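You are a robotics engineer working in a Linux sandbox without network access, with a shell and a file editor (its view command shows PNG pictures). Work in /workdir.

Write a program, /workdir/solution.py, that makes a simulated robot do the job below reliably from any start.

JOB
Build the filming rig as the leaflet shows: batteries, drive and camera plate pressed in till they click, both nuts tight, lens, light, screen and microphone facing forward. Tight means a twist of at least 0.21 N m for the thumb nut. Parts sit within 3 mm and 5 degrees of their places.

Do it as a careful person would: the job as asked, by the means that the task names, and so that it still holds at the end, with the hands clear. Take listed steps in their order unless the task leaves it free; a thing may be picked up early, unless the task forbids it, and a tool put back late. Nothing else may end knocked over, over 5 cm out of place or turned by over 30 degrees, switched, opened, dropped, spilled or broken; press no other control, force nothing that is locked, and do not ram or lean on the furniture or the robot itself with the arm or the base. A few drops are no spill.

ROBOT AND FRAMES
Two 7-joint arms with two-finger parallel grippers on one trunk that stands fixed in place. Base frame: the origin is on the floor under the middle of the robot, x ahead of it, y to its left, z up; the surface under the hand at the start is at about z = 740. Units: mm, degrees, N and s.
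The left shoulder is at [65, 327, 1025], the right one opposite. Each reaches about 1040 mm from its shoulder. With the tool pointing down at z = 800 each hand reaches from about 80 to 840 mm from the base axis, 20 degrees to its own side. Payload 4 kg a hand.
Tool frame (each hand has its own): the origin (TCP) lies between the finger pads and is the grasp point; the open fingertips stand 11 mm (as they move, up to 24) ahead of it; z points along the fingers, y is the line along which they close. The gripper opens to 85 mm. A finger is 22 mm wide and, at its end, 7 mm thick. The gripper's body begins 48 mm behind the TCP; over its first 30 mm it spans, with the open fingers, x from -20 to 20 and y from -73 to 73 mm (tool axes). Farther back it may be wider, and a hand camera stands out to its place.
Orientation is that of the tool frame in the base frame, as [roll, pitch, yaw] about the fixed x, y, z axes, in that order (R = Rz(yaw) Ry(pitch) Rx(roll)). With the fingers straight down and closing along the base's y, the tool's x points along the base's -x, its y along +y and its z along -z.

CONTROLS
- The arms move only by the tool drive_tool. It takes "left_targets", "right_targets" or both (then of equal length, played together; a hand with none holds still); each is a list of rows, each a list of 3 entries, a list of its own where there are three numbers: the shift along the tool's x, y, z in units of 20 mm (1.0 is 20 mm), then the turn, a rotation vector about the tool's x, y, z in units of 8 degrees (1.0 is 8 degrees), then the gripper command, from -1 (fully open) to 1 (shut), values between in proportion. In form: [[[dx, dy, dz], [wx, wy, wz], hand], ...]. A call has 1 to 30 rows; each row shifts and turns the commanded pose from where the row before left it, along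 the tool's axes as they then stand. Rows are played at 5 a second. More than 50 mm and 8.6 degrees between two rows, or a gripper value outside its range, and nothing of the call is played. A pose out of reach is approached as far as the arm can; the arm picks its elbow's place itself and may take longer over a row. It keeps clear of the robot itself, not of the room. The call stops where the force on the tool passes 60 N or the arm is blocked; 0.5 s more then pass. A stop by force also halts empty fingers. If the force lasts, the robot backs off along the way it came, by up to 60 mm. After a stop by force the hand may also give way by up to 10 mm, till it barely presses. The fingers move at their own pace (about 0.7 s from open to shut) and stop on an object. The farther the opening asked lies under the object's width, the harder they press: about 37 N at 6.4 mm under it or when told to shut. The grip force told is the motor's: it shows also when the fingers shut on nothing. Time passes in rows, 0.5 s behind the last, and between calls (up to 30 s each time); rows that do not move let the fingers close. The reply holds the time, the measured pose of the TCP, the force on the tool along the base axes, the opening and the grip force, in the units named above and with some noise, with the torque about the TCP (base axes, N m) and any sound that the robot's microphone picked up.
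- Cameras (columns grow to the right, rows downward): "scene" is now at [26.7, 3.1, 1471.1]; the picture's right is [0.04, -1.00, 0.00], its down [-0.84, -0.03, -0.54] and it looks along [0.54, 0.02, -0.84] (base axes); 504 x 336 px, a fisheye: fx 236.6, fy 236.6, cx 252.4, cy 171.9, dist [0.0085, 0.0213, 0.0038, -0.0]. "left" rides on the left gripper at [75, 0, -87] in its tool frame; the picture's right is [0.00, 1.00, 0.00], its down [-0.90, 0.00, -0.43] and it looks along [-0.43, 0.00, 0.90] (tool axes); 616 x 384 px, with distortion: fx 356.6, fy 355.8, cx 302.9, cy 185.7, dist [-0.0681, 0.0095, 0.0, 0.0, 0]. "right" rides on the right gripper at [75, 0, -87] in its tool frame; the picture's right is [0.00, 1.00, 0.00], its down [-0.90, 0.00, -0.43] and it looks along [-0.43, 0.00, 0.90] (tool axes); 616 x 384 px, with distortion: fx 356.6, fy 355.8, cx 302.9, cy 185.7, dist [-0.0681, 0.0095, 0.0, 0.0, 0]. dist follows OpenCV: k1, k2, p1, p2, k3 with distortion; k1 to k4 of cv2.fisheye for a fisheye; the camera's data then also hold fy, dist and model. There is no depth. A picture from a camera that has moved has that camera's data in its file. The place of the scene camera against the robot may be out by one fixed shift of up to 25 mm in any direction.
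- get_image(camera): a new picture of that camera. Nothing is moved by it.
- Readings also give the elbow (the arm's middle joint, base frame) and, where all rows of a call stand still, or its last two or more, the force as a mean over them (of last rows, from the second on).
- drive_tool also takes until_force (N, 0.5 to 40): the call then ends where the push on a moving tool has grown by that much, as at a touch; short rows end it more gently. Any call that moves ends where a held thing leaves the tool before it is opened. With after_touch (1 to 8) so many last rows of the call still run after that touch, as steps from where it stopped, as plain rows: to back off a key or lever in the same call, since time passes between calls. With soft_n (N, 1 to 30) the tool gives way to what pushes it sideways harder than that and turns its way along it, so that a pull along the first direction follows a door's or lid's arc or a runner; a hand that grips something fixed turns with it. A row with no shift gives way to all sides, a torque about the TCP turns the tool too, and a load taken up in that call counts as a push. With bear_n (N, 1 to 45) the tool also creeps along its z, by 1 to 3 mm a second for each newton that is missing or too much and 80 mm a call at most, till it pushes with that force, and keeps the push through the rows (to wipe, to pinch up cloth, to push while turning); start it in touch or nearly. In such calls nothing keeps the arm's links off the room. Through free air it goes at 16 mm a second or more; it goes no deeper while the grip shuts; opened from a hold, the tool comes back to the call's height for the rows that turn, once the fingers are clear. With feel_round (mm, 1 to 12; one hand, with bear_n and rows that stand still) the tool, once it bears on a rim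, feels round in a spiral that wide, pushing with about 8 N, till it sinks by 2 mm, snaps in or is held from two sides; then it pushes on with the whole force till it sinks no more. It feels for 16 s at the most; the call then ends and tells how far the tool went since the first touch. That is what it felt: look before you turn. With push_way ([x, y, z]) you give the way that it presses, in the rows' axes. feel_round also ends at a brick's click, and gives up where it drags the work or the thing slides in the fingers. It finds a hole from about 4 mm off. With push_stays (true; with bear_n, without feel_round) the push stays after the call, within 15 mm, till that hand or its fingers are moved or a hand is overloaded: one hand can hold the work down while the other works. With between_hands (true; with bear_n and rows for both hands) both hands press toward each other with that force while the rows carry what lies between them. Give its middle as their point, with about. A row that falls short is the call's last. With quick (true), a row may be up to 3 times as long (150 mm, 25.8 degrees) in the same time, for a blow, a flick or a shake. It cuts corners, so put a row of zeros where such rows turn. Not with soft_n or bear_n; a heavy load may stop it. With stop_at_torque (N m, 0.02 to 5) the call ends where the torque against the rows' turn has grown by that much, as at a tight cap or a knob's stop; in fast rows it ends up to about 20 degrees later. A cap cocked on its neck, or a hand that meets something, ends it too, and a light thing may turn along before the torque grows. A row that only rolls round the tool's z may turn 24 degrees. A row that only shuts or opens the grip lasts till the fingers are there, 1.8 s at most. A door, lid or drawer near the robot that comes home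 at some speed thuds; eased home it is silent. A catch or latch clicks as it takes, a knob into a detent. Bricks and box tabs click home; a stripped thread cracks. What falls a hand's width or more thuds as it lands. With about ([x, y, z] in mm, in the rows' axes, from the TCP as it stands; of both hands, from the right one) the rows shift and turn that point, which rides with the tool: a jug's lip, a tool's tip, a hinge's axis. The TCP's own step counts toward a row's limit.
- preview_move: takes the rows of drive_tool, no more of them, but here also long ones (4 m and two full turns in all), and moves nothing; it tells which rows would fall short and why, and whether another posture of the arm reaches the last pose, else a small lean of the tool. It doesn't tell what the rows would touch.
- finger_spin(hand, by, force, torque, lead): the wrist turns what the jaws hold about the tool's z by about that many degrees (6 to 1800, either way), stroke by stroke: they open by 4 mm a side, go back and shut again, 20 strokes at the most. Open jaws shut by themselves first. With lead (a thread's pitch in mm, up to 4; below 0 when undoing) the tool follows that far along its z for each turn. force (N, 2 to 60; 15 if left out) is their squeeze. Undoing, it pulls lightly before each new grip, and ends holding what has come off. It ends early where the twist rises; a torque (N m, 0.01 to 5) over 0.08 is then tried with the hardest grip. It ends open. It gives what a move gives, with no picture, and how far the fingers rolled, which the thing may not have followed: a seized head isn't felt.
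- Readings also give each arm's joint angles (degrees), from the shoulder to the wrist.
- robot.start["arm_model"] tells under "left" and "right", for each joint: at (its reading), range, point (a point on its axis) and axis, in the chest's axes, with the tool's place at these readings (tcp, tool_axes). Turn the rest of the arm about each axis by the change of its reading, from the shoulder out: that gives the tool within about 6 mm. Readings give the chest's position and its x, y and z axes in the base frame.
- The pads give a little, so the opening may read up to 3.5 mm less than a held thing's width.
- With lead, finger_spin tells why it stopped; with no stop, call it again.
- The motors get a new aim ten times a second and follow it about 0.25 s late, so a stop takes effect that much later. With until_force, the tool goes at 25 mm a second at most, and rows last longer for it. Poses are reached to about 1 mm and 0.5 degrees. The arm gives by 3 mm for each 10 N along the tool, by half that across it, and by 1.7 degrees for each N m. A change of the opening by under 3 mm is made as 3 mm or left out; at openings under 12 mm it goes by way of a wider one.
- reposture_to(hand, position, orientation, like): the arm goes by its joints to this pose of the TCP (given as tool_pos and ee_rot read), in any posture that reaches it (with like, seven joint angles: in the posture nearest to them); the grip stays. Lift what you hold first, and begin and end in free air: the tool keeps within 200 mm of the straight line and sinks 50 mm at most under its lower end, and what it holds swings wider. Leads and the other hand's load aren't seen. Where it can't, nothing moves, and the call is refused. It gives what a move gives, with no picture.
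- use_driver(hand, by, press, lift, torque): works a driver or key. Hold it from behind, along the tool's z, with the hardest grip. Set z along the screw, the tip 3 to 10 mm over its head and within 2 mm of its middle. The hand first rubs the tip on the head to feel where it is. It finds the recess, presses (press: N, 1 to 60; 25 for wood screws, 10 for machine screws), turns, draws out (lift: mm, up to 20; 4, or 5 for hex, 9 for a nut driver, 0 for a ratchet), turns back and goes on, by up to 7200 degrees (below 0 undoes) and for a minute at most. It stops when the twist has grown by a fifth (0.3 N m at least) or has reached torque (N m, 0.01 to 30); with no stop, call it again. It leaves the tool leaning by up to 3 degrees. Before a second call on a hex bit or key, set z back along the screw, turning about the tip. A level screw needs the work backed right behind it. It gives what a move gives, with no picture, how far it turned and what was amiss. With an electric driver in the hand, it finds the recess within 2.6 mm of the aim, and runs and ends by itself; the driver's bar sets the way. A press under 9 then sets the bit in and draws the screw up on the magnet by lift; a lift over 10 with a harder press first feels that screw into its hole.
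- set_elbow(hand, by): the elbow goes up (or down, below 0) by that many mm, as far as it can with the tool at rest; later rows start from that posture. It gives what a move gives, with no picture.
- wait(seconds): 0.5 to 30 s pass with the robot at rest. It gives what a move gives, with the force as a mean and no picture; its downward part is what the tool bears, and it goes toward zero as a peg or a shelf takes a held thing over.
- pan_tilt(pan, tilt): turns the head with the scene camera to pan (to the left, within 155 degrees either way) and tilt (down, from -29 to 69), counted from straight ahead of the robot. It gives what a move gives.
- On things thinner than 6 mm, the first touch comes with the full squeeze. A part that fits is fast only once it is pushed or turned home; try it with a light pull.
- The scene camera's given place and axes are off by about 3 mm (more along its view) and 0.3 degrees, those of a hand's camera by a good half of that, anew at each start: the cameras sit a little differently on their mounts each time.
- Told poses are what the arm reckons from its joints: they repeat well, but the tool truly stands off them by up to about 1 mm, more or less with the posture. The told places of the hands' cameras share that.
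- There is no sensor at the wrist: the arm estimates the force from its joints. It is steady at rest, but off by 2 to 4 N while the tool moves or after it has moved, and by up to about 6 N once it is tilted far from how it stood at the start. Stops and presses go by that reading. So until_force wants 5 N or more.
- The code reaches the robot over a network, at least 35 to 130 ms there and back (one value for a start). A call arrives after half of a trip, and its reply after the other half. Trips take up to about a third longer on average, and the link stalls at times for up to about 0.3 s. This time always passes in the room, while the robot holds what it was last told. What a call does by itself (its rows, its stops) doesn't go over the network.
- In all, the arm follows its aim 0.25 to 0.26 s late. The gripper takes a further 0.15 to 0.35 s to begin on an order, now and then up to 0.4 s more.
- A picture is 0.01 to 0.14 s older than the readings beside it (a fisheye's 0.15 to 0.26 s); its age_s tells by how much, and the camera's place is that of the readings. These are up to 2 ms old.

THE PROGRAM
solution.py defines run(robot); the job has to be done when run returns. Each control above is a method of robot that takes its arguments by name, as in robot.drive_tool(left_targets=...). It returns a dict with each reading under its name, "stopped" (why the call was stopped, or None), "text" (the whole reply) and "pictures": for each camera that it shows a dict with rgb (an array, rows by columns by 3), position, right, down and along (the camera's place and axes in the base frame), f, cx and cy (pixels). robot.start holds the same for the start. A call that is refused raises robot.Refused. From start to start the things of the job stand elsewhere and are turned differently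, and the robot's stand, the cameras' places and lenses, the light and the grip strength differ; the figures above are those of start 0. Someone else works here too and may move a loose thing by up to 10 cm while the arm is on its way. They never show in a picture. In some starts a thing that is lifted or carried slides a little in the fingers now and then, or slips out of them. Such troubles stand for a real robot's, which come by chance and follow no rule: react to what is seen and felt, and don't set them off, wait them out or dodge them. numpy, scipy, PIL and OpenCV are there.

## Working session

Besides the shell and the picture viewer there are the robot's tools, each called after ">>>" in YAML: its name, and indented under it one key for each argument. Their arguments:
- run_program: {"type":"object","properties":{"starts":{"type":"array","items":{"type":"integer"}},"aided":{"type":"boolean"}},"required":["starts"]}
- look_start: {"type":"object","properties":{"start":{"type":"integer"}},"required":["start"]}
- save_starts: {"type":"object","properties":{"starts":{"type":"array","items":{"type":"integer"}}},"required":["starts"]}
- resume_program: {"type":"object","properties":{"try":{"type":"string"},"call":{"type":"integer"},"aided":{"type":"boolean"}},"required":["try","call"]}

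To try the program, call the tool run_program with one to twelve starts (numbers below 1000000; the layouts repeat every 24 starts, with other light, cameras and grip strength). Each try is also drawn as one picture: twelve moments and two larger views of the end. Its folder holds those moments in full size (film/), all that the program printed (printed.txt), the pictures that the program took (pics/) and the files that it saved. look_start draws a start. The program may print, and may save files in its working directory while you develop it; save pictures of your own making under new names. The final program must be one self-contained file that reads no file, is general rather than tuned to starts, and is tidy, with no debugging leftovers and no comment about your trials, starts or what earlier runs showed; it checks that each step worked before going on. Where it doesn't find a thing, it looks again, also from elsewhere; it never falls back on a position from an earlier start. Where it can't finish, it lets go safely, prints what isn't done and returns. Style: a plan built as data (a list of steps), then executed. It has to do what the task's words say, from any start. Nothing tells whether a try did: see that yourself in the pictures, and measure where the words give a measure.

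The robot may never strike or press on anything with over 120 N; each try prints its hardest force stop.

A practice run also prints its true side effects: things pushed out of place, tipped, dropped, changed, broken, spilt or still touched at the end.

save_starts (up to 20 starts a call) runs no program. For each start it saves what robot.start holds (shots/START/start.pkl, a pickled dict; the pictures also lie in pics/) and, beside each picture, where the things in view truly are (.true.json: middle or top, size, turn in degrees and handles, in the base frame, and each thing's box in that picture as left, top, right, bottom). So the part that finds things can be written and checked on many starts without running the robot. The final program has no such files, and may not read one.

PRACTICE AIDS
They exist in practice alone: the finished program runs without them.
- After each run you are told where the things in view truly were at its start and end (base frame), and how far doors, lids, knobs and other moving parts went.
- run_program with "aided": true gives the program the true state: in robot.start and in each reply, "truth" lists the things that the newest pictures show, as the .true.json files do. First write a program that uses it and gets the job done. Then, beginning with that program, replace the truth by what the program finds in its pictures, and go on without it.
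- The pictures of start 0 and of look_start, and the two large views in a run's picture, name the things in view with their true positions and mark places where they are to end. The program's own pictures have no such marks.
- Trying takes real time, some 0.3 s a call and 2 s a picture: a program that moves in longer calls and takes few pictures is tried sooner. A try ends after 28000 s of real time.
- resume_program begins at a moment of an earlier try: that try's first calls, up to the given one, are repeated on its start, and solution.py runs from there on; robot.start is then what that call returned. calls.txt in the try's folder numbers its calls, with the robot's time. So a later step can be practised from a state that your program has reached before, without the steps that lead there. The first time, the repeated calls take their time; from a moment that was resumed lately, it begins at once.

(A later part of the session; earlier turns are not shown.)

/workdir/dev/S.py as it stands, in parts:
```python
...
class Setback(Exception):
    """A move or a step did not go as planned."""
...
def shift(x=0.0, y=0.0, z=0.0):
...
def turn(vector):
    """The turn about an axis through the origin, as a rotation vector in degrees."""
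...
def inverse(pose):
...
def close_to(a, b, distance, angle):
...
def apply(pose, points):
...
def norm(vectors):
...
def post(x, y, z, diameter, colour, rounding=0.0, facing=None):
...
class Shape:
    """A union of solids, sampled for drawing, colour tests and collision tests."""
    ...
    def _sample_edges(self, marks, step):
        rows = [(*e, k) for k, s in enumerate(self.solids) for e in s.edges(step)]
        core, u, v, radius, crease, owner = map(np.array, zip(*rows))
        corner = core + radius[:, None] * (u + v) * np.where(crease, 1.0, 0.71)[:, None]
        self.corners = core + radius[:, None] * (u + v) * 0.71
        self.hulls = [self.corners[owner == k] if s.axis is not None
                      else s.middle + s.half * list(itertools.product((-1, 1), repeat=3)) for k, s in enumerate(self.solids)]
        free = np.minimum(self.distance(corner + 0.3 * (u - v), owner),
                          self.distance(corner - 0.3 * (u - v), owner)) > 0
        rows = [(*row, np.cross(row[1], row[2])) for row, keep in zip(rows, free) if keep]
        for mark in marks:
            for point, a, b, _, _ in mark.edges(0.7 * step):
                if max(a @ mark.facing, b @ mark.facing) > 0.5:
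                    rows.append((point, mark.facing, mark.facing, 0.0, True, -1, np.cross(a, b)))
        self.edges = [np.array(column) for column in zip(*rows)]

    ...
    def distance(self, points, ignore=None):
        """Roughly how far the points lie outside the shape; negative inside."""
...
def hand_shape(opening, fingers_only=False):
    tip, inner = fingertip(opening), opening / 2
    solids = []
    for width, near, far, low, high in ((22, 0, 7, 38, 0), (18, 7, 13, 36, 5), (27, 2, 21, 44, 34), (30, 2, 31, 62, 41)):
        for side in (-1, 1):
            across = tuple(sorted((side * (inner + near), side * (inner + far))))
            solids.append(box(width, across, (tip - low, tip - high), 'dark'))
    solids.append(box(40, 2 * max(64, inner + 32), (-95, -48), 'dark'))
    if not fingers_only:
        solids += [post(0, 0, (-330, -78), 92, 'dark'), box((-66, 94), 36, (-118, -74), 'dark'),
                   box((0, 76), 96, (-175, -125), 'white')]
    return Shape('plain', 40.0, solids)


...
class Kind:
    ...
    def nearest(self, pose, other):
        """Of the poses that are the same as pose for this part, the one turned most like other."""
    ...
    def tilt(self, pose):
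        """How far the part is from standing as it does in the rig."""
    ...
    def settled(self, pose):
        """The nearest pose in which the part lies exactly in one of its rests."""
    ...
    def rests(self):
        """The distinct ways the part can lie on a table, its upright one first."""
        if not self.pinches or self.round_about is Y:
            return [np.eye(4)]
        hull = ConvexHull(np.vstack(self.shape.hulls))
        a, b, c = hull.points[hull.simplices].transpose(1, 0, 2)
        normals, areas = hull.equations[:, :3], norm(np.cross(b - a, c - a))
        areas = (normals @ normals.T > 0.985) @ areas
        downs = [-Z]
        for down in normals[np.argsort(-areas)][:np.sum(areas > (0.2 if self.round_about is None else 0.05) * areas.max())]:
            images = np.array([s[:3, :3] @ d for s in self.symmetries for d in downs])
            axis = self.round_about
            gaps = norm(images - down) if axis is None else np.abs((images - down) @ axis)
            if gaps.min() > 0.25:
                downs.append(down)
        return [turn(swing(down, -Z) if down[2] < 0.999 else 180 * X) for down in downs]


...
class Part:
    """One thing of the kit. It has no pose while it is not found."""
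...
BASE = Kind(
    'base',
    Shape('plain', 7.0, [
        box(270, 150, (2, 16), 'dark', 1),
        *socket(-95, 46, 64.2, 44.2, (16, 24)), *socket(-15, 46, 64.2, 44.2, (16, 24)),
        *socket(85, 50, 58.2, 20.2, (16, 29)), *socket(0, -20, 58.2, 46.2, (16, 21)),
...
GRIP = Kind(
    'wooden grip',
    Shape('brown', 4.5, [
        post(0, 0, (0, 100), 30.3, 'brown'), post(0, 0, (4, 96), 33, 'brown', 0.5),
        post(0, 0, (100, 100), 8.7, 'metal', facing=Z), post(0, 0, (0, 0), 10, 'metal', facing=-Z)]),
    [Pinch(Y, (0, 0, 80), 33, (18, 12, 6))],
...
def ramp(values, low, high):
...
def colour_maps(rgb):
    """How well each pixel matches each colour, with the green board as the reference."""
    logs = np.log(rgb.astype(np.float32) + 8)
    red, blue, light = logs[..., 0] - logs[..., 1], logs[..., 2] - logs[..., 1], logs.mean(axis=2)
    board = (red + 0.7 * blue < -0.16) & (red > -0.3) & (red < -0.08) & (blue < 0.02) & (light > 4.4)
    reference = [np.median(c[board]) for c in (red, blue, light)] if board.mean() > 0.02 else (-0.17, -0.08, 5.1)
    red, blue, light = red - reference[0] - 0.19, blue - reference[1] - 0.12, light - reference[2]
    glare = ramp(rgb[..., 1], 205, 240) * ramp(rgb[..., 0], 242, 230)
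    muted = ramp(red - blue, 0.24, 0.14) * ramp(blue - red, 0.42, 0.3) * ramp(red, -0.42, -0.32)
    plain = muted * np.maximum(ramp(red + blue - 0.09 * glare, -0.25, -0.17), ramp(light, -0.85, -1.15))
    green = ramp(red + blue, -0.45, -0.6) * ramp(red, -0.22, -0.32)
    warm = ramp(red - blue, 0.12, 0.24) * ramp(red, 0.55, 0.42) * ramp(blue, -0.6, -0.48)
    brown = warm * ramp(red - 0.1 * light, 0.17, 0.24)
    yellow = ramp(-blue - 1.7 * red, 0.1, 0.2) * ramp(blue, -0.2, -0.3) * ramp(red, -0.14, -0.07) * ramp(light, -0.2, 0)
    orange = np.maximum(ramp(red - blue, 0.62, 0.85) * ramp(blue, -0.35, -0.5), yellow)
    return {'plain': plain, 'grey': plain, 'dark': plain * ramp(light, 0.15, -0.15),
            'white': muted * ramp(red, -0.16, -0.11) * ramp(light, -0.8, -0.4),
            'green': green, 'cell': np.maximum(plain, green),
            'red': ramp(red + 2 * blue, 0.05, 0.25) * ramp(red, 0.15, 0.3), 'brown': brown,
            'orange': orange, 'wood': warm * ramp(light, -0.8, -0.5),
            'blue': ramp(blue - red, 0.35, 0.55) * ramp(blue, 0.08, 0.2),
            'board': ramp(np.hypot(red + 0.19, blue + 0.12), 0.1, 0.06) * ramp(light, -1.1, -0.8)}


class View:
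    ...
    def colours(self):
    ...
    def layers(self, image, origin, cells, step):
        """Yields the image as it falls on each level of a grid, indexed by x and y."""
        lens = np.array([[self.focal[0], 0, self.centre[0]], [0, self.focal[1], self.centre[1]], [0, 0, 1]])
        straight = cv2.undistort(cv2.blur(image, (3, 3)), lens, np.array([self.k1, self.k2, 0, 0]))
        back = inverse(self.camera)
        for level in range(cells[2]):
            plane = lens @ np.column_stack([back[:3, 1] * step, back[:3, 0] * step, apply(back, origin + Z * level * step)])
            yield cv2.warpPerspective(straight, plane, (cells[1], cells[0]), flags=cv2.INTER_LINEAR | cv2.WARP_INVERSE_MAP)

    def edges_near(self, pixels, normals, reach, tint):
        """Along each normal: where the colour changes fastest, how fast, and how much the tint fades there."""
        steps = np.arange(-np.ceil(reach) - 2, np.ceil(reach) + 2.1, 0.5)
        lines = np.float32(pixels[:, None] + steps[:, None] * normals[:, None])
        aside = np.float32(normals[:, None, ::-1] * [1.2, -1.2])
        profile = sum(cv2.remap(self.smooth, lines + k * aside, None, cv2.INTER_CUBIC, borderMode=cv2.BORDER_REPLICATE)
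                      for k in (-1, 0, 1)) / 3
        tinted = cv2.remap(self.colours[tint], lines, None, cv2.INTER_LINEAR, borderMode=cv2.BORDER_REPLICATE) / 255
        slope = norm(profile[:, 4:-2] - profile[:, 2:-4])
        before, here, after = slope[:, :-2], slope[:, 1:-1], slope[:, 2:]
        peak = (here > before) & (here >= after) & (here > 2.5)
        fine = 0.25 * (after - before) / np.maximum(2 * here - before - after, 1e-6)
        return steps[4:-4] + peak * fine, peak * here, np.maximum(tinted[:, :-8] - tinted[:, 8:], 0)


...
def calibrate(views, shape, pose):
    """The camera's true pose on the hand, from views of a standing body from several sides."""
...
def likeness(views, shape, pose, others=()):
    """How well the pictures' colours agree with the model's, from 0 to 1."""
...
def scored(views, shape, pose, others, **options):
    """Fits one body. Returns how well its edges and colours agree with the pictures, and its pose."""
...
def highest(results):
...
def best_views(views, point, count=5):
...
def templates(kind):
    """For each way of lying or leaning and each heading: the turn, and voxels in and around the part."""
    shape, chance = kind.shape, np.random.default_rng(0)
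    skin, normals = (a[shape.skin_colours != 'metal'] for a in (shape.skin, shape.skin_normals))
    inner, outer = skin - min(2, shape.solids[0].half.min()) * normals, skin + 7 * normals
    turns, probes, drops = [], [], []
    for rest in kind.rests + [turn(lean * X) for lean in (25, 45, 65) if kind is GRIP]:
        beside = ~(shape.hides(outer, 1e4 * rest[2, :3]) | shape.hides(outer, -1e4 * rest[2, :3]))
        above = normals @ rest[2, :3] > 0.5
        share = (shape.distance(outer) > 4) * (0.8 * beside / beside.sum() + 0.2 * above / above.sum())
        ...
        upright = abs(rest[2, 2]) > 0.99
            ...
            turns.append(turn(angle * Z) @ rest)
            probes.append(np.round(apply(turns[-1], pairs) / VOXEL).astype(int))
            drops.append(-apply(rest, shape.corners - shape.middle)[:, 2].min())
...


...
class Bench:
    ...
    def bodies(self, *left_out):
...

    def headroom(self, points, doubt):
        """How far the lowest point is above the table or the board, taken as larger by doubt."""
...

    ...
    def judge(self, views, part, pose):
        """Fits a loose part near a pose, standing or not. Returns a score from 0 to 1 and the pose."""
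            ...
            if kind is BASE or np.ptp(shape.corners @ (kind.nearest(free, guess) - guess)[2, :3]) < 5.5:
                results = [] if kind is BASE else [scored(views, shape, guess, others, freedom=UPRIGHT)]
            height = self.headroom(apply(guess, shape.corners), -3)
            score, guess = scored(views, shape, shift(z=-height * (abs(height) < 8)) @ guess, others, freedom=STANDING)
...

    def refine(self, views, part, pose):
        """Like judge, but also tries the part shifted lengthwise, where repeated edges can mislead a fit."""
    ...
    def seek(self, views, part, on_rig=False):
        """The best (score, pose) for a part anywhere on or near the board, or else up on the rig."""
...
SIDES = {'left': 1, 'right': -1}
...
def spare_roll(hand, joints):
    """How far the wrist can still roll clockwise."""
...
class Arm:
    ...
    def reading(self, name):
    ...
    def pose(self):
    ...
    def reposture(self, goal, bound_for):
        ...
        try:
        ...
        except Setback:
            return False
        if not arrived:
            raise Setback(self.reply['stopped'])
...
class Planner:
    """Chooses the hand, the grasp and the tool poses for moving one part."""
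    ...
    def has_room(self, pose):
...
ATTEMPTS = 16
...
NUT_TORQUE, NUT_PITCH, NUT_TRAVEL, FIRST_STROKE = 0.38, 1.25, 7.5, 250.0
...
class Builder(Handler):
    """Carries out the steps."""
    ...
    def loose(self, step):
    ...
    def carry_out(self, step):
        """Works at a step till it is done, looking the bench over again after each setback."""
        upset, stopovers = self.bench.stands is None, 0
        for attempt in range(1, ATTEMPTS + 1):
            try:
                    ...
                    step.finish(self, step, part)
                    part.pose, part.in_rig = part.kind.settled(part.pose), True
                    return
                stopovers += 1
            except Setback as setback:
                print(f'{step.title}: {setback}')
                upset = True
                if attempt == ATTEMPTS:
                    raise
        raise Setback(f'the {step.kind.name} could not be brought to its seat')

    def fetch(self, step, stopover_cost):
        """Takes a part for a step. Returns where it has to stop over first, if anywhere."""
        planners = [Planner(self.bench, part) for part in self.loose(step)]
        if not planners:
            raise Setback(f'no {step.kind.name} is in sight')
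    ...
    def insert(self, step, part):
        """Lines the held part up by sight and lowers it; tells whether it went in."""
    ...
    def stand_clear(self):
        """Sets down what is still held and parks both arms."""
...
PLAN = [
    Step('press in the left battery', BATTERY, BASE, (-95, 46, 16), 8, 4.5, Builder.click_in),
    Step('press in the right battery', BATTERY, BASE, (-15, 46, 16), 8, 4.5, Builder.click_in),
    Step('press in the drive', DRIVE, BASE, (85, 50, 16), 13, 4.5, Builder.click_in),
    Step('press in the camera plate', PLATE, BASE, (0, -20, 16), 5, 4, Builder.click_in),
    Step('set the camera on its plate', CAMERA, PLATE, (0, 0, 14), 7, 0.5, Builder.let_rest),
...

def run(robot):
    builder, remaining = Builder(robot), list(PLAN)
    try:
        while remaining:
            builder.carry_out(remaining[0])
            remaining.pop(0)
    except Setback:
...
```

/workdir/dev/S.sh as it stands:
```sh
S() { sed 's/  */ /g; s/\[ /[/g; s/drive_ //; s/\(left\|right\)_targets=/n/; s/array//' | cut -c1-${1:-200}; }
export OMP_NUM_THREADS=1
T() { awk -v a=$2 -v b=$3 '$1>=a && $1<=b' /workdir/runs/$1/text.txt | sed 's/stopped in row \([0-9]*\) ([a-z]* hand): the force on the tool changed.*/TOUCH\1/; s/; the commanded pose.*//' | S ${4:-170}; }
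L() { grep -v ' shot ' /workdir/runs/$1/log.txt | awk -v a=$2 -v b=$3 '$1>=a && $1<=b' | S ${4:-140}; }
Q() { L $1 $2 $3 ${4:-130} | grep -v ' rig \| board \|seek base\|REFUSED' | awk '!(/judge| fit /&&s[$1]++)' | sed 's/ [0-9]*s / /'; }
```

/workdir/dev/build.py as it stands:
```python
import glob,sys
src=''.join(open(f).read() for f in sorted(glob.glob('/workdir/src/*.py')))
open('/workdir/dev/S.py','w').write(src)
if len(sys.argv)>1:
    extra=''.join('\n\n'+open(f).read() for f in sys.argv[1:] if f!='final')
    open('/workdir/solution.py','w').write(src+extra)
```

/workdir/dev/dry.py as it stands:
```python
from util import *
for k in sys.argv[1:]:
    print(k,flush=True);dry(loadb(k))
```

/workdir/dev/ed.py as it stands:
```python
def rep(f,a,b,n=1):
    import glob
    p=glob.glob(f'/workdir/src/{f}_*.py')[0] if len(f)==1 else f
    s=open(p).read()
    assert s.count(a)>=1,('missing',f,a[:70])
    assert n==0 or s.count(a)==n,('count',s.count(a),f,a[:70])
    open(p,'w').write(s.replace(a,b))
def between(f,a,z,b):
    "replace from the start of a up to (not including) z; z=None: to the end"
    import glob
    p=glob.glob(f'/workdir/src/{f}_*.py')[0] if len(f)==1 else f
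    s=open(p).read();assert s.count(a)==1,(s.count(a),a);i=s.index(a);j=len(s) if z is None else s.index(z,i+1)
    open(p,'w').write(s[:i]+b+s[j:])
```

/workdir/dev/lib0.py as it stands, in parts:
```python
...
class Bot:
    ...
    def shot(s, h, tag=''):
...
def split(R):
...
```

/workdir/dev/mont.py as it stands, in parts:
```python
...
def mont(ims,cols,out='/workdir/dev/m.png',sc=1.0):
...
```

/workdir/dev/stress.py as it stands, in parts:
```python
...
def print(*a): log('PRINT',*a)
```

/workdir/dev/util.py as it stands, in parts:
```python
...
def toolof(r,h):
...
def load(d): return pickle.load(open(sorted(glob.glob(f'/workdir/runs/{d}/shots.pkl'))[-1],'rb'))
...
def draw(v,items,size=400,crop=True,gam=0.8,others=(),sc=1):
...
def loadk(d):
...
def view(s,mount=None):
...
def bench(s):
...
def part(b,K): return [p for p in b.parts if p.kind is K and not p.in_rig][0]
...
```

```bash
cd /workdir/dev; source S.sh; cat > t.py <<'EOF'
from util import *
c=np.array([663,-241,757.])
for run in ('010_start34','020_start106','016_start82'):
    A=loadk(run)
    G=[list(g) for k,g in itertools.groupby(A,lambda s:'survey' in s['where']) if k];del A
    for S in G:
        for S in [S] if len(S)==20 else [S[i:i+14] for i in range(0,len(S),14)]:
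            if not any(norm(c-t['centre'])<5 for s in S for t in s['truth']): continue
            b=bench(S[-1]);V=[view(s) for s in S]
            g=[p for p in b.parts if p.kind is GRIP]
            if all(p.pose is None for p in g): g[0].pose=b.seek(V,g[0])[1]
            p=min([p for p in g if not p.in_rig],key=lambda p:0 if p.pose is None else norm(p.pose[:3,3]-c));p.pose=None
            sc,P=b.seek(V,p)
            s2,P2=highest(b.judge(V,p,shift(*c)@turn(a*Z)@turn(90*X)@shift(z=-50)) for a in (80,90))
            print(run,S[-1]['n'],len(S),round(sc,2),round(norm(apply(P,GRIP.shape.middle)-c)),round(GRIP.tilt(P)),'true',round(s2,2),flush=True)
EOF
python3 t.py | head -30
```

```text
010_start34 64 20 0.18 49 0 true 0.23
010_start34 191 14 0.19 48 0 true 0.24
020_start106 64 20 0.19 16 90 true 0.19
020_start106 235 14 0.19 47 0 true 0.24
020_start106 329 14 0.3 256 90 true 0.31
016_start82 64 20 0.24 2 90 true 0.22
```

```bash
cd /workdir/dev; source S.sh; cat > t.py <<'EOF'
from util import *
marks=[post(0, 0, (100, 100), 8.7, 'metal', facing=Z), post(0, 0, (0, 0), 10, 'metal', facing=-Z)]
SH={'old':GRIP.shape,'r2':Shape('brown',4.5,[post(0,0,(0,100),33,'brown',2)]+marks),'r3':Shape('brown',4.5,[post(0,0,(0,100),33,'brown',3)]+marks)}
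R={}
for run in ('020_start106','016_start82','020_start99','020_start105','018_start80','018_start84','016_start72','016_start90','018_start77'):
    A=loadk(run)
    G=[list(g) for k,g in itertools.groupby(A,lambda s:(s['where'].split('>')[0],s['tag'])) if k[0]=='survey' or k[0]=='take' and 'grip' in k[1]];del A
    for S in G[:6]:
        if 'take' in S[0]['where']: S=S[:-1]
        if not S: continue
        b=bench(S[-1]);V=[view(s) for s in S[-20:]]
        for c,tl in {(tuple(t['centre']),t['tilt']) for s in S[-14:] for t in s['truth'] if t['name']=='wooden grip' and t['tilt'] in(0,90) and t['centre'][2]<805}:
            c=np.array(c);p=min([p for p in b.parts if p.kind is GRIP],key=lambda p:50 if p.pose is None else norm(apply(p.pose,50*Z)-c))
            for n,sh in SH.items():
                GRIP.shape=sh
                sc,P=highest(b.judge(V,p,shift(*c)@turn(a*Z)@turn(tl*X)@shift(z=-50)) for a in (range(0,180,20) if tl else [0]))
                R.setdefault((S[0]['where'][:4],tl,n),[]).append((sc,norm((apply(P,50*Z)-c)[:2]),(apply(P,50*Z)-c)[2]))
for k in sorted(R): a=np.array(R[k]);print(k,len(a),np.median(a,0),a[:,0].min().round(2))
EOF
timeout 550 python3 t.py | head -30
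```

```text
('surv', 0, 'old') 23 [ 0.36  1.38 -0.  ] 0.18
('surv', 0, 'r2') 23 [ 0.37  1.39 -0.56] 0.19
('surv', 0, 'r3') 23 [ 0.39  1.44 -0.86] 0.19
('surv', 90, 'old') 7 [ 0.28  0.68 -0.56] 0.19
('surv', 90, 'r2') 7 [ 0.29  0.7  -0.94] 0.21
('surv', 90, 'r3') 7 [ 0.29  0.66 -1.2 ] 0.21
('take', 0, 'old') 22 [0.28 0.4  0.08] 0.0
('take', 0, 'r2') 22 [ 0.31  0.29 -0.52] 0.0
('take', 0, 'r3') 22 [ 0.31  0.44 -0.71] 0.0
('take', 90, 'old') 10 [0.25 0.35 0.  ] 0.0
('take', 90, 'r2') 10 [0.25 0.61 0.  ] 0.0
('take', 90, 'r3') 10 [0.26 0.72 0.  ] 0.0
```

```bash
cd /workdir/dev; source S.sh; grep -h 'judge wooden grip' ../runs/0{16,18,20}_*/log.txt | awk '{print $6}' | sort -n | awk '{a[NR]=$1} END{print NR, a[1],a[2],a[3],a[5],a[int(NR/4)],a[int(NR/2)],a[NR]}'; for k in battery drive 'camera plate' 'camera 0' 'top bar' 'thumb nut' light receiver cradle filter microphone 'wooden grip'; do echo -n "$k seek: "; for f in ../runs/0{16,18,20}_*/log.txt; do grep "seek $k" $f | awk '$1<70' | grep -o ' 0\.[0-9]* (' | tr -d ' ('; done | sort -n | awk '{a[NR]=$1} END{print NR, a[1],a[2],a[3],a[5],a[int(NR/4)],a[int(NR/2)],a[NR]}'; done; grep -h 'fit .*inspect wooden grip' ../runs/0{16,18,20}_*/log.txt | awk '{print $7}' | sort -n | awk '{a[NR]=$1} END{print NR, a[1],a[2],a[3],a[5],a[int(NR/4)],a[int(NR/2)],a[NR]}'
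```

```text
88 0.21 0.21 0.21 0.22 0.26 0.31 0.55
battery seek: 48 0.4 0.43 0.43 0.44 0.47 0.51 0.66
drive seek: 24 0.36 0.41 0.41 0.42 0.43 0.46 0.67
camera plate seek: 24 0.52 0.54 0.57 0.58 0.6 0.65 0.73
camera 0 seek: 24 0.45 0.45 0.48 0.48 0.49 0.53 0.64
top bar seek: 24 0.47 0.49 0.51 0.53 0.54 0.58 0.74
thumb nut seek: 48 0.45 0.45 0.46 0.47 0.5 0.55 0.67
light seek: 24 0.34 0.38 0.39 0.41 0.42 0.45 0.55
receiver seek: 24 0.36 0.37 0.38 0.45 0.45 0.51 0.67
cradle seek: 24 0.48 0.49 0.51 0.52 0.52 0.55 0.62
filter seek: 24 0.43 0.47 0.49 0.52 0.54 0.59 0.66
microphone seek: 24 0.42 0.43 0.43 0.46 0.47 0.51 0.61
wooden grip seek: 48 0.28 0.29 0.31 0.31 0.34 0.38 0.51
138 0.16 0.24 0.25 0.27 0.32 0.35 0.44
```

```bash
cd /workdir/dev; source S.sh; cat > t.py <<'EOF'
from util import *
C=[]
for d in sorted(glob.glob('/workdir/runs/01[68]_*')):
    run=d.split('/')[-1];A=loadk(run)
    G=[list(g) for k,g in itertools.groupby(A,lambda s:(s['where'].split('>')[0],s['tag'])) if k[0]=='take' and 'grip' in k[1]];del A
    for S in G[:2]:
        S=[s for s in S if s['read'][s['cam']+'_grip_width']>38][:3]
        if len(S)<2: continue
        tool=toolof(S[-1]['read'],S[-1]['cam'])
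        T=[t for s in S for t in s['truth'] if t['name']=='wooden grip']
        if T: C.append((run,S,min(T,key=lambda t:norm(tool[:3,3]-t['centre']))))
pickle.dump(C,open('/tmp/grips.pk','wb'));print(len(C))
EOF
python3 t.py; cat > t2.py <<'EOF'
from util import *
C=pickle.load(open('/tmp/grips.pk','rb'));R=[]
for run,S,t in C:
    b=bench(S[-1]);V=[view(s) for s in S];c=np.array(t['centre'])
    p=min([p for p in b.parts if p.kind is GRIP],key=lambda p:50 if p.pose is None else norm(apply(p.pose,50*Z)-c))
    sc,P=b.refine(V,p,p.pose);lk=likeness(V,GRIP.shape,P,b.bodies(p));R.append((sc,lk,run,V,P,t['tilt']))
R.sort(key=lambda r:r[0]);I=[]
print([(round(r[0],2),round(r[1],2),r[5]) for r in R[::3]])
for sc,lk,run,V,P,_ in R[:8:2]:
    for v in (V[0],V[-1]):
        I.append(draw(v,[(GRIP.shape,P)],220));v.rgb=np.dstack([v.colours['brown']]*3);I.append(draw(v,[(GRIP.shape,P)],220))
mont(I,8)
EOF
python3 t2.py | sed 's/np.float64//g'
```

```text
46
[((0.21), (0.45), 0), ((0.23), (0.56), 0), ((0.24), (0.58), 0), ((0.25), (0.62), 0), ((0.26), (0.57), 0), ((0.27), (0.65), 0), ((0.28), (0.59), 0), ((0.29), (0.65), 0), ((0.31), (0.6), 0), ((0.32), (0.67), 0), ((0.34), (0.62), 0), ((0.34), (0.74), 0), ((0.35), (0.71), 0), ((0.37), (0.73), 0), ((0.39), (0.74), 0), ((0.55), (1.0), 0)]
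```

View /workdir/dev/m.png

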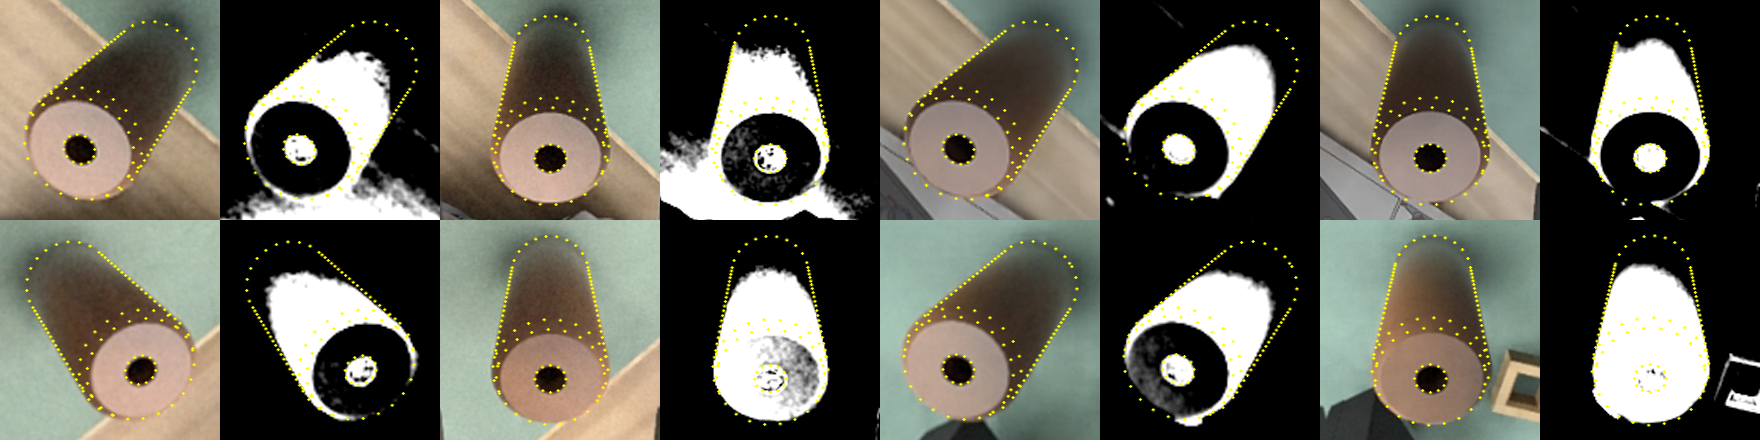

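```bash
cd /workdir/dev; source S.sh; cat > t3.py <<'EOF'
from util import *
R=[]
for d in sorted(glob.glob('/workdir/runs/01[68]_*'))+['020_start106']:
    run=d.split('/')[-1];A=loadk(run);S=[s for s in A if 'survey' in s['where']][:20];b=bench(A[21]);del A
    V=[view(s) for s in S];g=[p for p in b.parts if p.kind is GRIP];o=[]
    for h in SIDES: calibrate([v for v in V if v.shot['cam']==h],*b.base.body)
    T=np.array([t['centre'] for s in S for t in s['truth'] if t['name']=='wooden grip'])
    for p in g: p.pose=None
    for p in g+[Part(GRIP)]: sc,p.pose=b.seek(V,p);o.append('-' if p.pose is None else f'{sc:.2f}/{norm(T-apply(p.pose,50*Z)).min():.0f}')
    print(run[9:],*o,end=' | ',flush=True)
EOF
(timeout 500 python3 t3.py > /tmp/before.txt 2>&1 &); sleep 3; python3 - <<'EOF'
from ed import *
rep('c',"post(0, 0, (0, 100), 30.3, 'brown'),","post(0, 0, (0, 100), 30.3, 'gloss'),")
rep('d',"""'brown': brown,
""","""'brown': brown,
            'gloss': np.maximum(brown, ramp(red + blue, -0.08, -0.02) * ramp(red - blue, 0.04, 0.12)),
""")
EOF
python3 build.py; python3 t2.py | sed 's/np.float64//g'; timeout 500 python3 t3.py; echo; echo; cat /tmp/before.txt
```

```text
[((0.31), (0.81), 0), ((0.34), (0.79), 0), ((0.35), (0.79), 0), ((0.35), (0.85), 0), ((0.36), (0.81), 0), ((0.37), (0.81), 0), ((0.38), (0.85), 0), ((0.39), (0.97), 90), ((0.39), (0.82), 0), ((0.39), (0.87), 0), ((0.4), (0.78), 0), ((0.4), (0.8), 0), ((0.42), (0.83), 0), ((0.42), (0.84), 0), ((0.44), (0.83), 0), ((0.55), (1.0), 0)]
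72 0.45/1 0.44/1 0.12/293 | 73 0.48/0 0.45/0 0.09/418 | 75 0.40/0 0.39/1 0.10/336 | 78 0.47/0 0.46/0 0.07/139 | 79 0.45/1 0.44/0 0.12/323 | 82 0.47/0 0.29/1 0.12/49 | 85 0.39/1 0.59/0 0.12/409 | 90 0.48/1 0.43/1 0.16/391 | 92 0.46/1 0.38/1 0.11/580 | 93 0.46/1 0.45/0 0.09/87 | 94 0.39/1 0.38/0 0.10/169 | 95 0.48/1 0.47/0 0.15/483 | 74 0.44/1 0.40/1 0.14/271 | 76 0.43/1 0.38/0 0.15/401 | 77 0.51/0 0.47/0 0.16/436 | 80 0.42/1 0.36/2 0.15/304 | 81 0.48/0 0.52/0 0.18/462 | 83 0.49/1 0.40/1 0.08/293 | 84 0.46/1 0.38/1 0.16/389 | 86 0.53/0 0.50/0 0.26/416 | 87 0.50/1 0.45/0 0.17/408 | 88 0.49/0 0.46/0 0.17/348 | 89 0.46/2 0.38/1 0.13/350 | 91 0.45/1 0.44/1 0.15/402 | 106 0.47/0 0.32/1 0.12/53 | 

72 0.39/1 0.36/1 0.12/294 | 73 0.43/0 0.37/0 0.11/418 | 75 0.33/0 0.32/1 0.12/336 | 78 0.42/0 0.40/0 0.09/127 | 79 0.38/0 0.38/1 0.13/323 | 82 0.42/0 0.29/1 0.12/49 | 85 0.59/0 0.33/1 0.12/409 | 90 0.42/1 0.35/1 0.16/391 | 92 0.41/1 0.32/1 0.10/581 | 93 0.40/0 0.39/1 0.10/67 | 94 0.34/1 0.30/0 0.09/169 | 95 0.43/1 0.41/0 0.15/485 | 74 0.37/1 0.31/1 0.14/265 | 76 0.39/1 0.32/0 0.15/401 | 77 0.45/0 0.42/0 0.17/437 | 80 0.36/1 0.29/2 0.14/316 | 81 0.45/0 0.46/0 0.18/462 | 83 0.44/1 0.33/1 0.08/248 | 84 0.42/1 0.32/1 0.16/386 | 86 0.44/0 0.41/0 0.24/416 | 87 0.44/1 0.40/0 0.18/408 | 88 0.43/0 0.38/0 0.18/348 | 89 0.42/2 0.31/1 0.12/350 | 91 0.40/1 0.38/1 0.16/402 | 106 0.41/0 0.31/1 0.11/53 | 
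```

```bash
cd /workdir/dev; source S.sh; cat > e1.py <<'EOF'
from ed import *
rep('e',"""    def headroom(self, points, doubt):""","""    def over_base(self, part):
        middle = apply(inverse(self.base.pose) @ part.pose, part.kind.shape.middle)
        return np.all(np.abs(middle[:2]) < BASE.shape.high[:2])

    def headroom(self, points, doubt):""")
rep('i','''        """Takes a part for a step. Returns where it has to stop over first, if anywhere."""
        planners = [Planner(self.bench, part) for part in self.loose(step)]
''','''        """Takes a part for a step, first any that is in the way. Returns where it has to stop over, if anywhere."""
        parts = list(filter(self.bench.over_base, self.loose(step))) or self.loose(step)
        planners = [Planner(self.bench, part) for part in parts]
''')
rep('i',"            except Setback as setback:\n                print(f'{step.title}: {setback}')","            except Exception as setback:\n                print(f'{step.title}: {setback}')")
rep('i',"            except Setback as setback:\n                print(f'While","            except Exception as setback:\n                print(f'While")
EOF
python3 e1.py; awk 'length>120 {print FILENAME":"FNR": "$0}' ../src/*.py | sed 's/..\/src\///'
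```

```text
b_shapes.py:109:                       else s.middle + s.half * list(itertools.product((-1, 1), repeat=3)) for k, s in enumerate(self.solids)]
b_shapes.py:174:     for width, near, far, low, high in ((22, 0, 7, 38, 0), (18, 7, 13, 36, 5), (27, 2, 21, 44, 34), (30, 2, 31, 62, 41)):
c_parts.py:126:         for down in normals[np.argsort(-areas)][:np.sum(areas > (0.2 if self.round_about is None else 0.05) * areas.max())]:
d_sight.py:91:             plane = lens @ np.column_stack([back[:3, 1] * step, back[:3, 0] * step, apply(back, origin + Z * level * step)])
d_sight.py:92:             yield cv2.warpPerspective(straight, plane, (cells[1], cells[0]), flags=cv2.INTER_LINEAR | cv2.WARP_INVERSE_MAP)
d_sight.py:130:             fitting = np.where(self.rim[:, None], (fade + 0.1) / (fade.max(axis=1, keepdims=True) + 0.1), 1 - 0.5 * fade)
e_find.py:41:         pairs = np.stack([chance.choice(inner, 90), chance.choice(outer, 90, p=share / share.sum())], axis=1) - shape.middle
e_find.py:161:             score, fitted = scored(best_views(views, way[:3, 3]), kind.shape, way, others, freedom=SETTLED, tolerances=FINE)
g_plan.py:138:             gaps = [shape.distance(apply(inverse(part.pose), near - share * way)).min(initial=30) for share in (0.25, 0.5, 1)]
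g_plan.py:162:             if self.has_room(pose) and not any(close_to(kind.nearest(pose, other), other, 1, 1) for other in poses[-8:]):
i_build.py:259:         """Pushes a held part down if the fingers are over its middle, gripping it higher if they would be in the way."""
i_build.py:289:         stroke = np.array([0, 0, -1, 0, 0, -np.clip(spare_roll(arm.hand, arm.reading('joint angles')), 60, FIRST_STROKE)])
```

```bash
cd /workdir/dev; source S.sh; cat > e1.py <<'EOF'
from ed import *
rep('b',"""        self.hulls = [self.corners[owner == k] if s.axis is not None
                      else s.middle + s.half * list(itertools.product((-1, 1), repeat=3)) for k, s in enumerate(self.solids)]
""","""        signs = list(itertools.product((-1, 1), repeat=3))
        self.hulls = [s.middle + s.half * signs if s.axis is None else self.corners[owner == k]
                      for k, s in enumerate(self.solids)]
""")
rep('b',"""    solids = []
    for width, near, far, low, high in ((22, 0, 7, 38, 0), (18, 7, 13, 36, 5), (27, 2, 21, 44, 34), (30, 2, 31, 62, 41)):
""","""    links, solids = ((22, 0, 7, 38, 0), (18, 7, 13, 36, 5), (27, 2, 21, 44, 34), (30, 2, 31, 62, 41)), []
    for width, near, far, low, high in links:
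""")
rep('c',"""        downs = [-Z]
        for down in normals[np.argsort(-areas)][:np.sum(areas > (0.2 if self.round_about is None else 0.05) * areas.max())]:
""","""        downs, least = [-Z], (0.2 if self.round_about is None else 0.05) * areas.max()
        for down in normals[np.argsort(-areas)][:np.sum(areas > least)]:
""")
between('d',"        back = inverse(self.camera)\n        for level","    def edges_near","""        back, flags = inverse(self.camera), cv2.INTER_LINEAR | cv2.WARP_INVERSE_MAP
        for level in range(cells[2]):
            corner = apply(back, origin + Z * level * step)
            plane = lens @ np.column_stack([back[:3, 1] * step, back[:3, 0] * step, corner])
            yield cv2.warpPerspective(straight, plane, (cells[1], cells[0]), flags=flags)

""")
rep('d',"""            fitting = np.where(self.rim[:, None], (fade + 0.1) / (fade.max(axis=1, keepdims=True) + 0.1), 1 - 0.5 * fade)
            self.strengths = strengths * fitting ** 2
""","""            outermost = (fade + 0.1) / (fade.max(axis=1, keepdims=True) + 0.1)
            self.strengths = strengths * np.where(self.rim[:, None], outermost, 1 - 0.5 * fade) ** 2
""")
rep('e',"p=share / share.sum())], axis=1) - shape.middle\n","p=share / share.sum())], axis=1)\n")
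rep('e',"apply(turns[-1], pairs)","apply(turns[-1], pairs - shape.middle)")
rep('e',"""        results = []
        for way, lead in""","""        results, nearest = [], best_views(views, pose[:3, 3])
        for way, lead in""")
rep('e',"scored(best_views(views, way[:3, 3]), kind.shape, way,","scored(nearest, kind.shape, way,")
rep('g',"""            gaps = [shape.distance(apply(inverse(part.pose), near - share * way)).min(initial=30) for share in (0.25, 0.5, 1)]
""","""            gaps = [shape.distance(apply(inverse(part.pose), near - share * way)).min(initial=30)
                    for share in (0.25, 0.5, 1)]
""")
rep('g',"""            if self.has_room(pose) and not any(close_to(kind.nearest(pose, other), other, 1, 1) for other in poses[-8:]):
""","""            repeated = any(close_to(kind.nearest(pose, other), other, 1, 1) for other in poses[-8:])
            if not repeated and self.has_room(pose):
""")
rep('i','''"""Pushes a held part down if the fingers are over its middle, gripping it higher if they would be in the way."""''','''"""Pushes a held part down if the fingers are over its middle, gripping it higher if they are in the way."""''')
rep('i',"""        stroke = np.array([0, 0, -1, 0, 0, -np.clip(spare_roll(arm.hand, arm.reading('joint angles')), 60, FIRST_STROKE)])
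""","""        roll = np.clip(spare_roll(arm.hand, arm.reading('joint angles')), 60, FIRST_STROKE)
        stroke = np.array([0, 0, -1, 0, 0, -roll])
""")
rep('i','''        """Works at a step till it is done, looking the bench over again after each setback."""
        upset, stopovers = self.bench.stands is None, 0
        for attempt in range(1, ATTEMPTS + 1):''','''        """Works at a step, looking the bench over again after each setback; tells whether it got done."""
        upset, stopovers = self.bench.stands is None, 0
        for _ in range(ATTEMPTS):''')
rep('i',"""part.kind.settled(part.pose), True
                    return
""","""part.kind.settled(part.pose), True
                    return True
""")
rep('i',"""                if attempt == ATTEMPTS:
                    raise
        raise Setback(f'the {step.kind.name} could not be brought to its seat')
""","""        return False
""")
between('i',"def run(robot):",None,"""def run(robot):
    builder = Builder(robot)
    undone = list(itertools.dropwhile(builder.carry_out, PLAN))
    builder.stand_clear()
    print('Not done: ' + '; '.join(step.title for step in undone) if undone else 'The rig is built.')
""")
EOF
python3 e1.py; python3 build.py; awk 'length>120 {print FILENAME":"FNR}' ../src/*.py; python3 - <<'EOF'
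import re,ast
s=open('S.py').read();t=ast.parse(s)
names=[n.name for n in ast.walk(t) if isinstance(n,(ast.FunctionDef,ast.ClassDef))]+re.findall(r'\b[A-Z][A-Z_]{2,}\b',s)
print('unused',[n for n in set(names) if len(re.findall(r'\b'+n+r'\b',s))<2])
for f in ast.walk(t):
    if isinstance(f,ast.FunctionDef):
        st={n.id for n in ast.walk(f) if isinstance(n,ast.Name) and isinstance(n.ctx,ast.Store)}|{a.arg for a in f.args.args};ld={n.id for n in ast.walk(f) if isinstance(n,ast.Name) and isinstance(n.ctx,ast.Load)}
        u=st-ld-{'_','self'}
        if u: print(f.name,u)
EOF
(timeout 300 python3 -u mock.py 50 2>&1 | tail -5 ) & timeout 500 python3 dry.py 26 34 49 50 70 2>&1 | cut -c1-110; wait
```

```text
unused ['WARP_INVERSE_MAP', 'TCP', 'INTER_CUBIC', 'run']
ok
26
   battery r cost 79 w 36 g 0 pick 15 47 place 15 31 6 1s
   battery r cost 64 w 56 g 26 pick 15 17 place 15 21 0 0s
   camera plate l cost 102 w 50 g 26 pick 15 32 place 15 44 7 1s
   top bar r cost 43 w 22 g 40 pick 7 3 place 0 0 0 1s
   cradle l cost 97 w 44.6 g 0.0 pick 30 43 place 30 54 8 1s
34
   wooden grip r cost 287 w 33 g 44.0 pick 32 127 place 60 116 0 58s
   top bar r cost 44 w 22 g 40 pick 6 3 place 0 1 0 0s
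49
   top bar r cost 100 w 22 g 62 pick 5 27 place 15 12 0 0s
50
   battery r cost 78 w 36 g 0 pick 15 47 place 15 31 6 1s
   camera plate l cost 108 w 50 g 48 pick 15 21 place 15 39 7 0s
   top bar r cost 43 w 22 g 40 pick 7 3 place 0 0 0 0s
   cradle l cost 95 w 44.6 g 0.0 pick 30 42 place 30 54 8 0s
70
   top bar r cost 26 w 36 g 22 pick 0 3 place 0 1 0 0s
   microphone r cost 176 w 19.5 g 60 pick 0 17 place 0 49 ('STOP', array([456., 278., 761.]), 0) 22s
```

```bash
cd /workdir/dev; sed -i 's/log(.STEP.,step.title);_co(s,step)/log("STEP",step.title);return _co(s,step)/' spy.py; grep -n '_co(s' spy.py; python3 build.py spy.py; python3 -c "import sys;sys.path.insert(0,'/workdir');import solution"; df -h /workdir | tail -1
```

```text
64:    SPY.b=s;SPY.tag=step.title;log("STEP",step.title);return _co(s,step)
/dev/vda        252G   17G   65G  21% /
```

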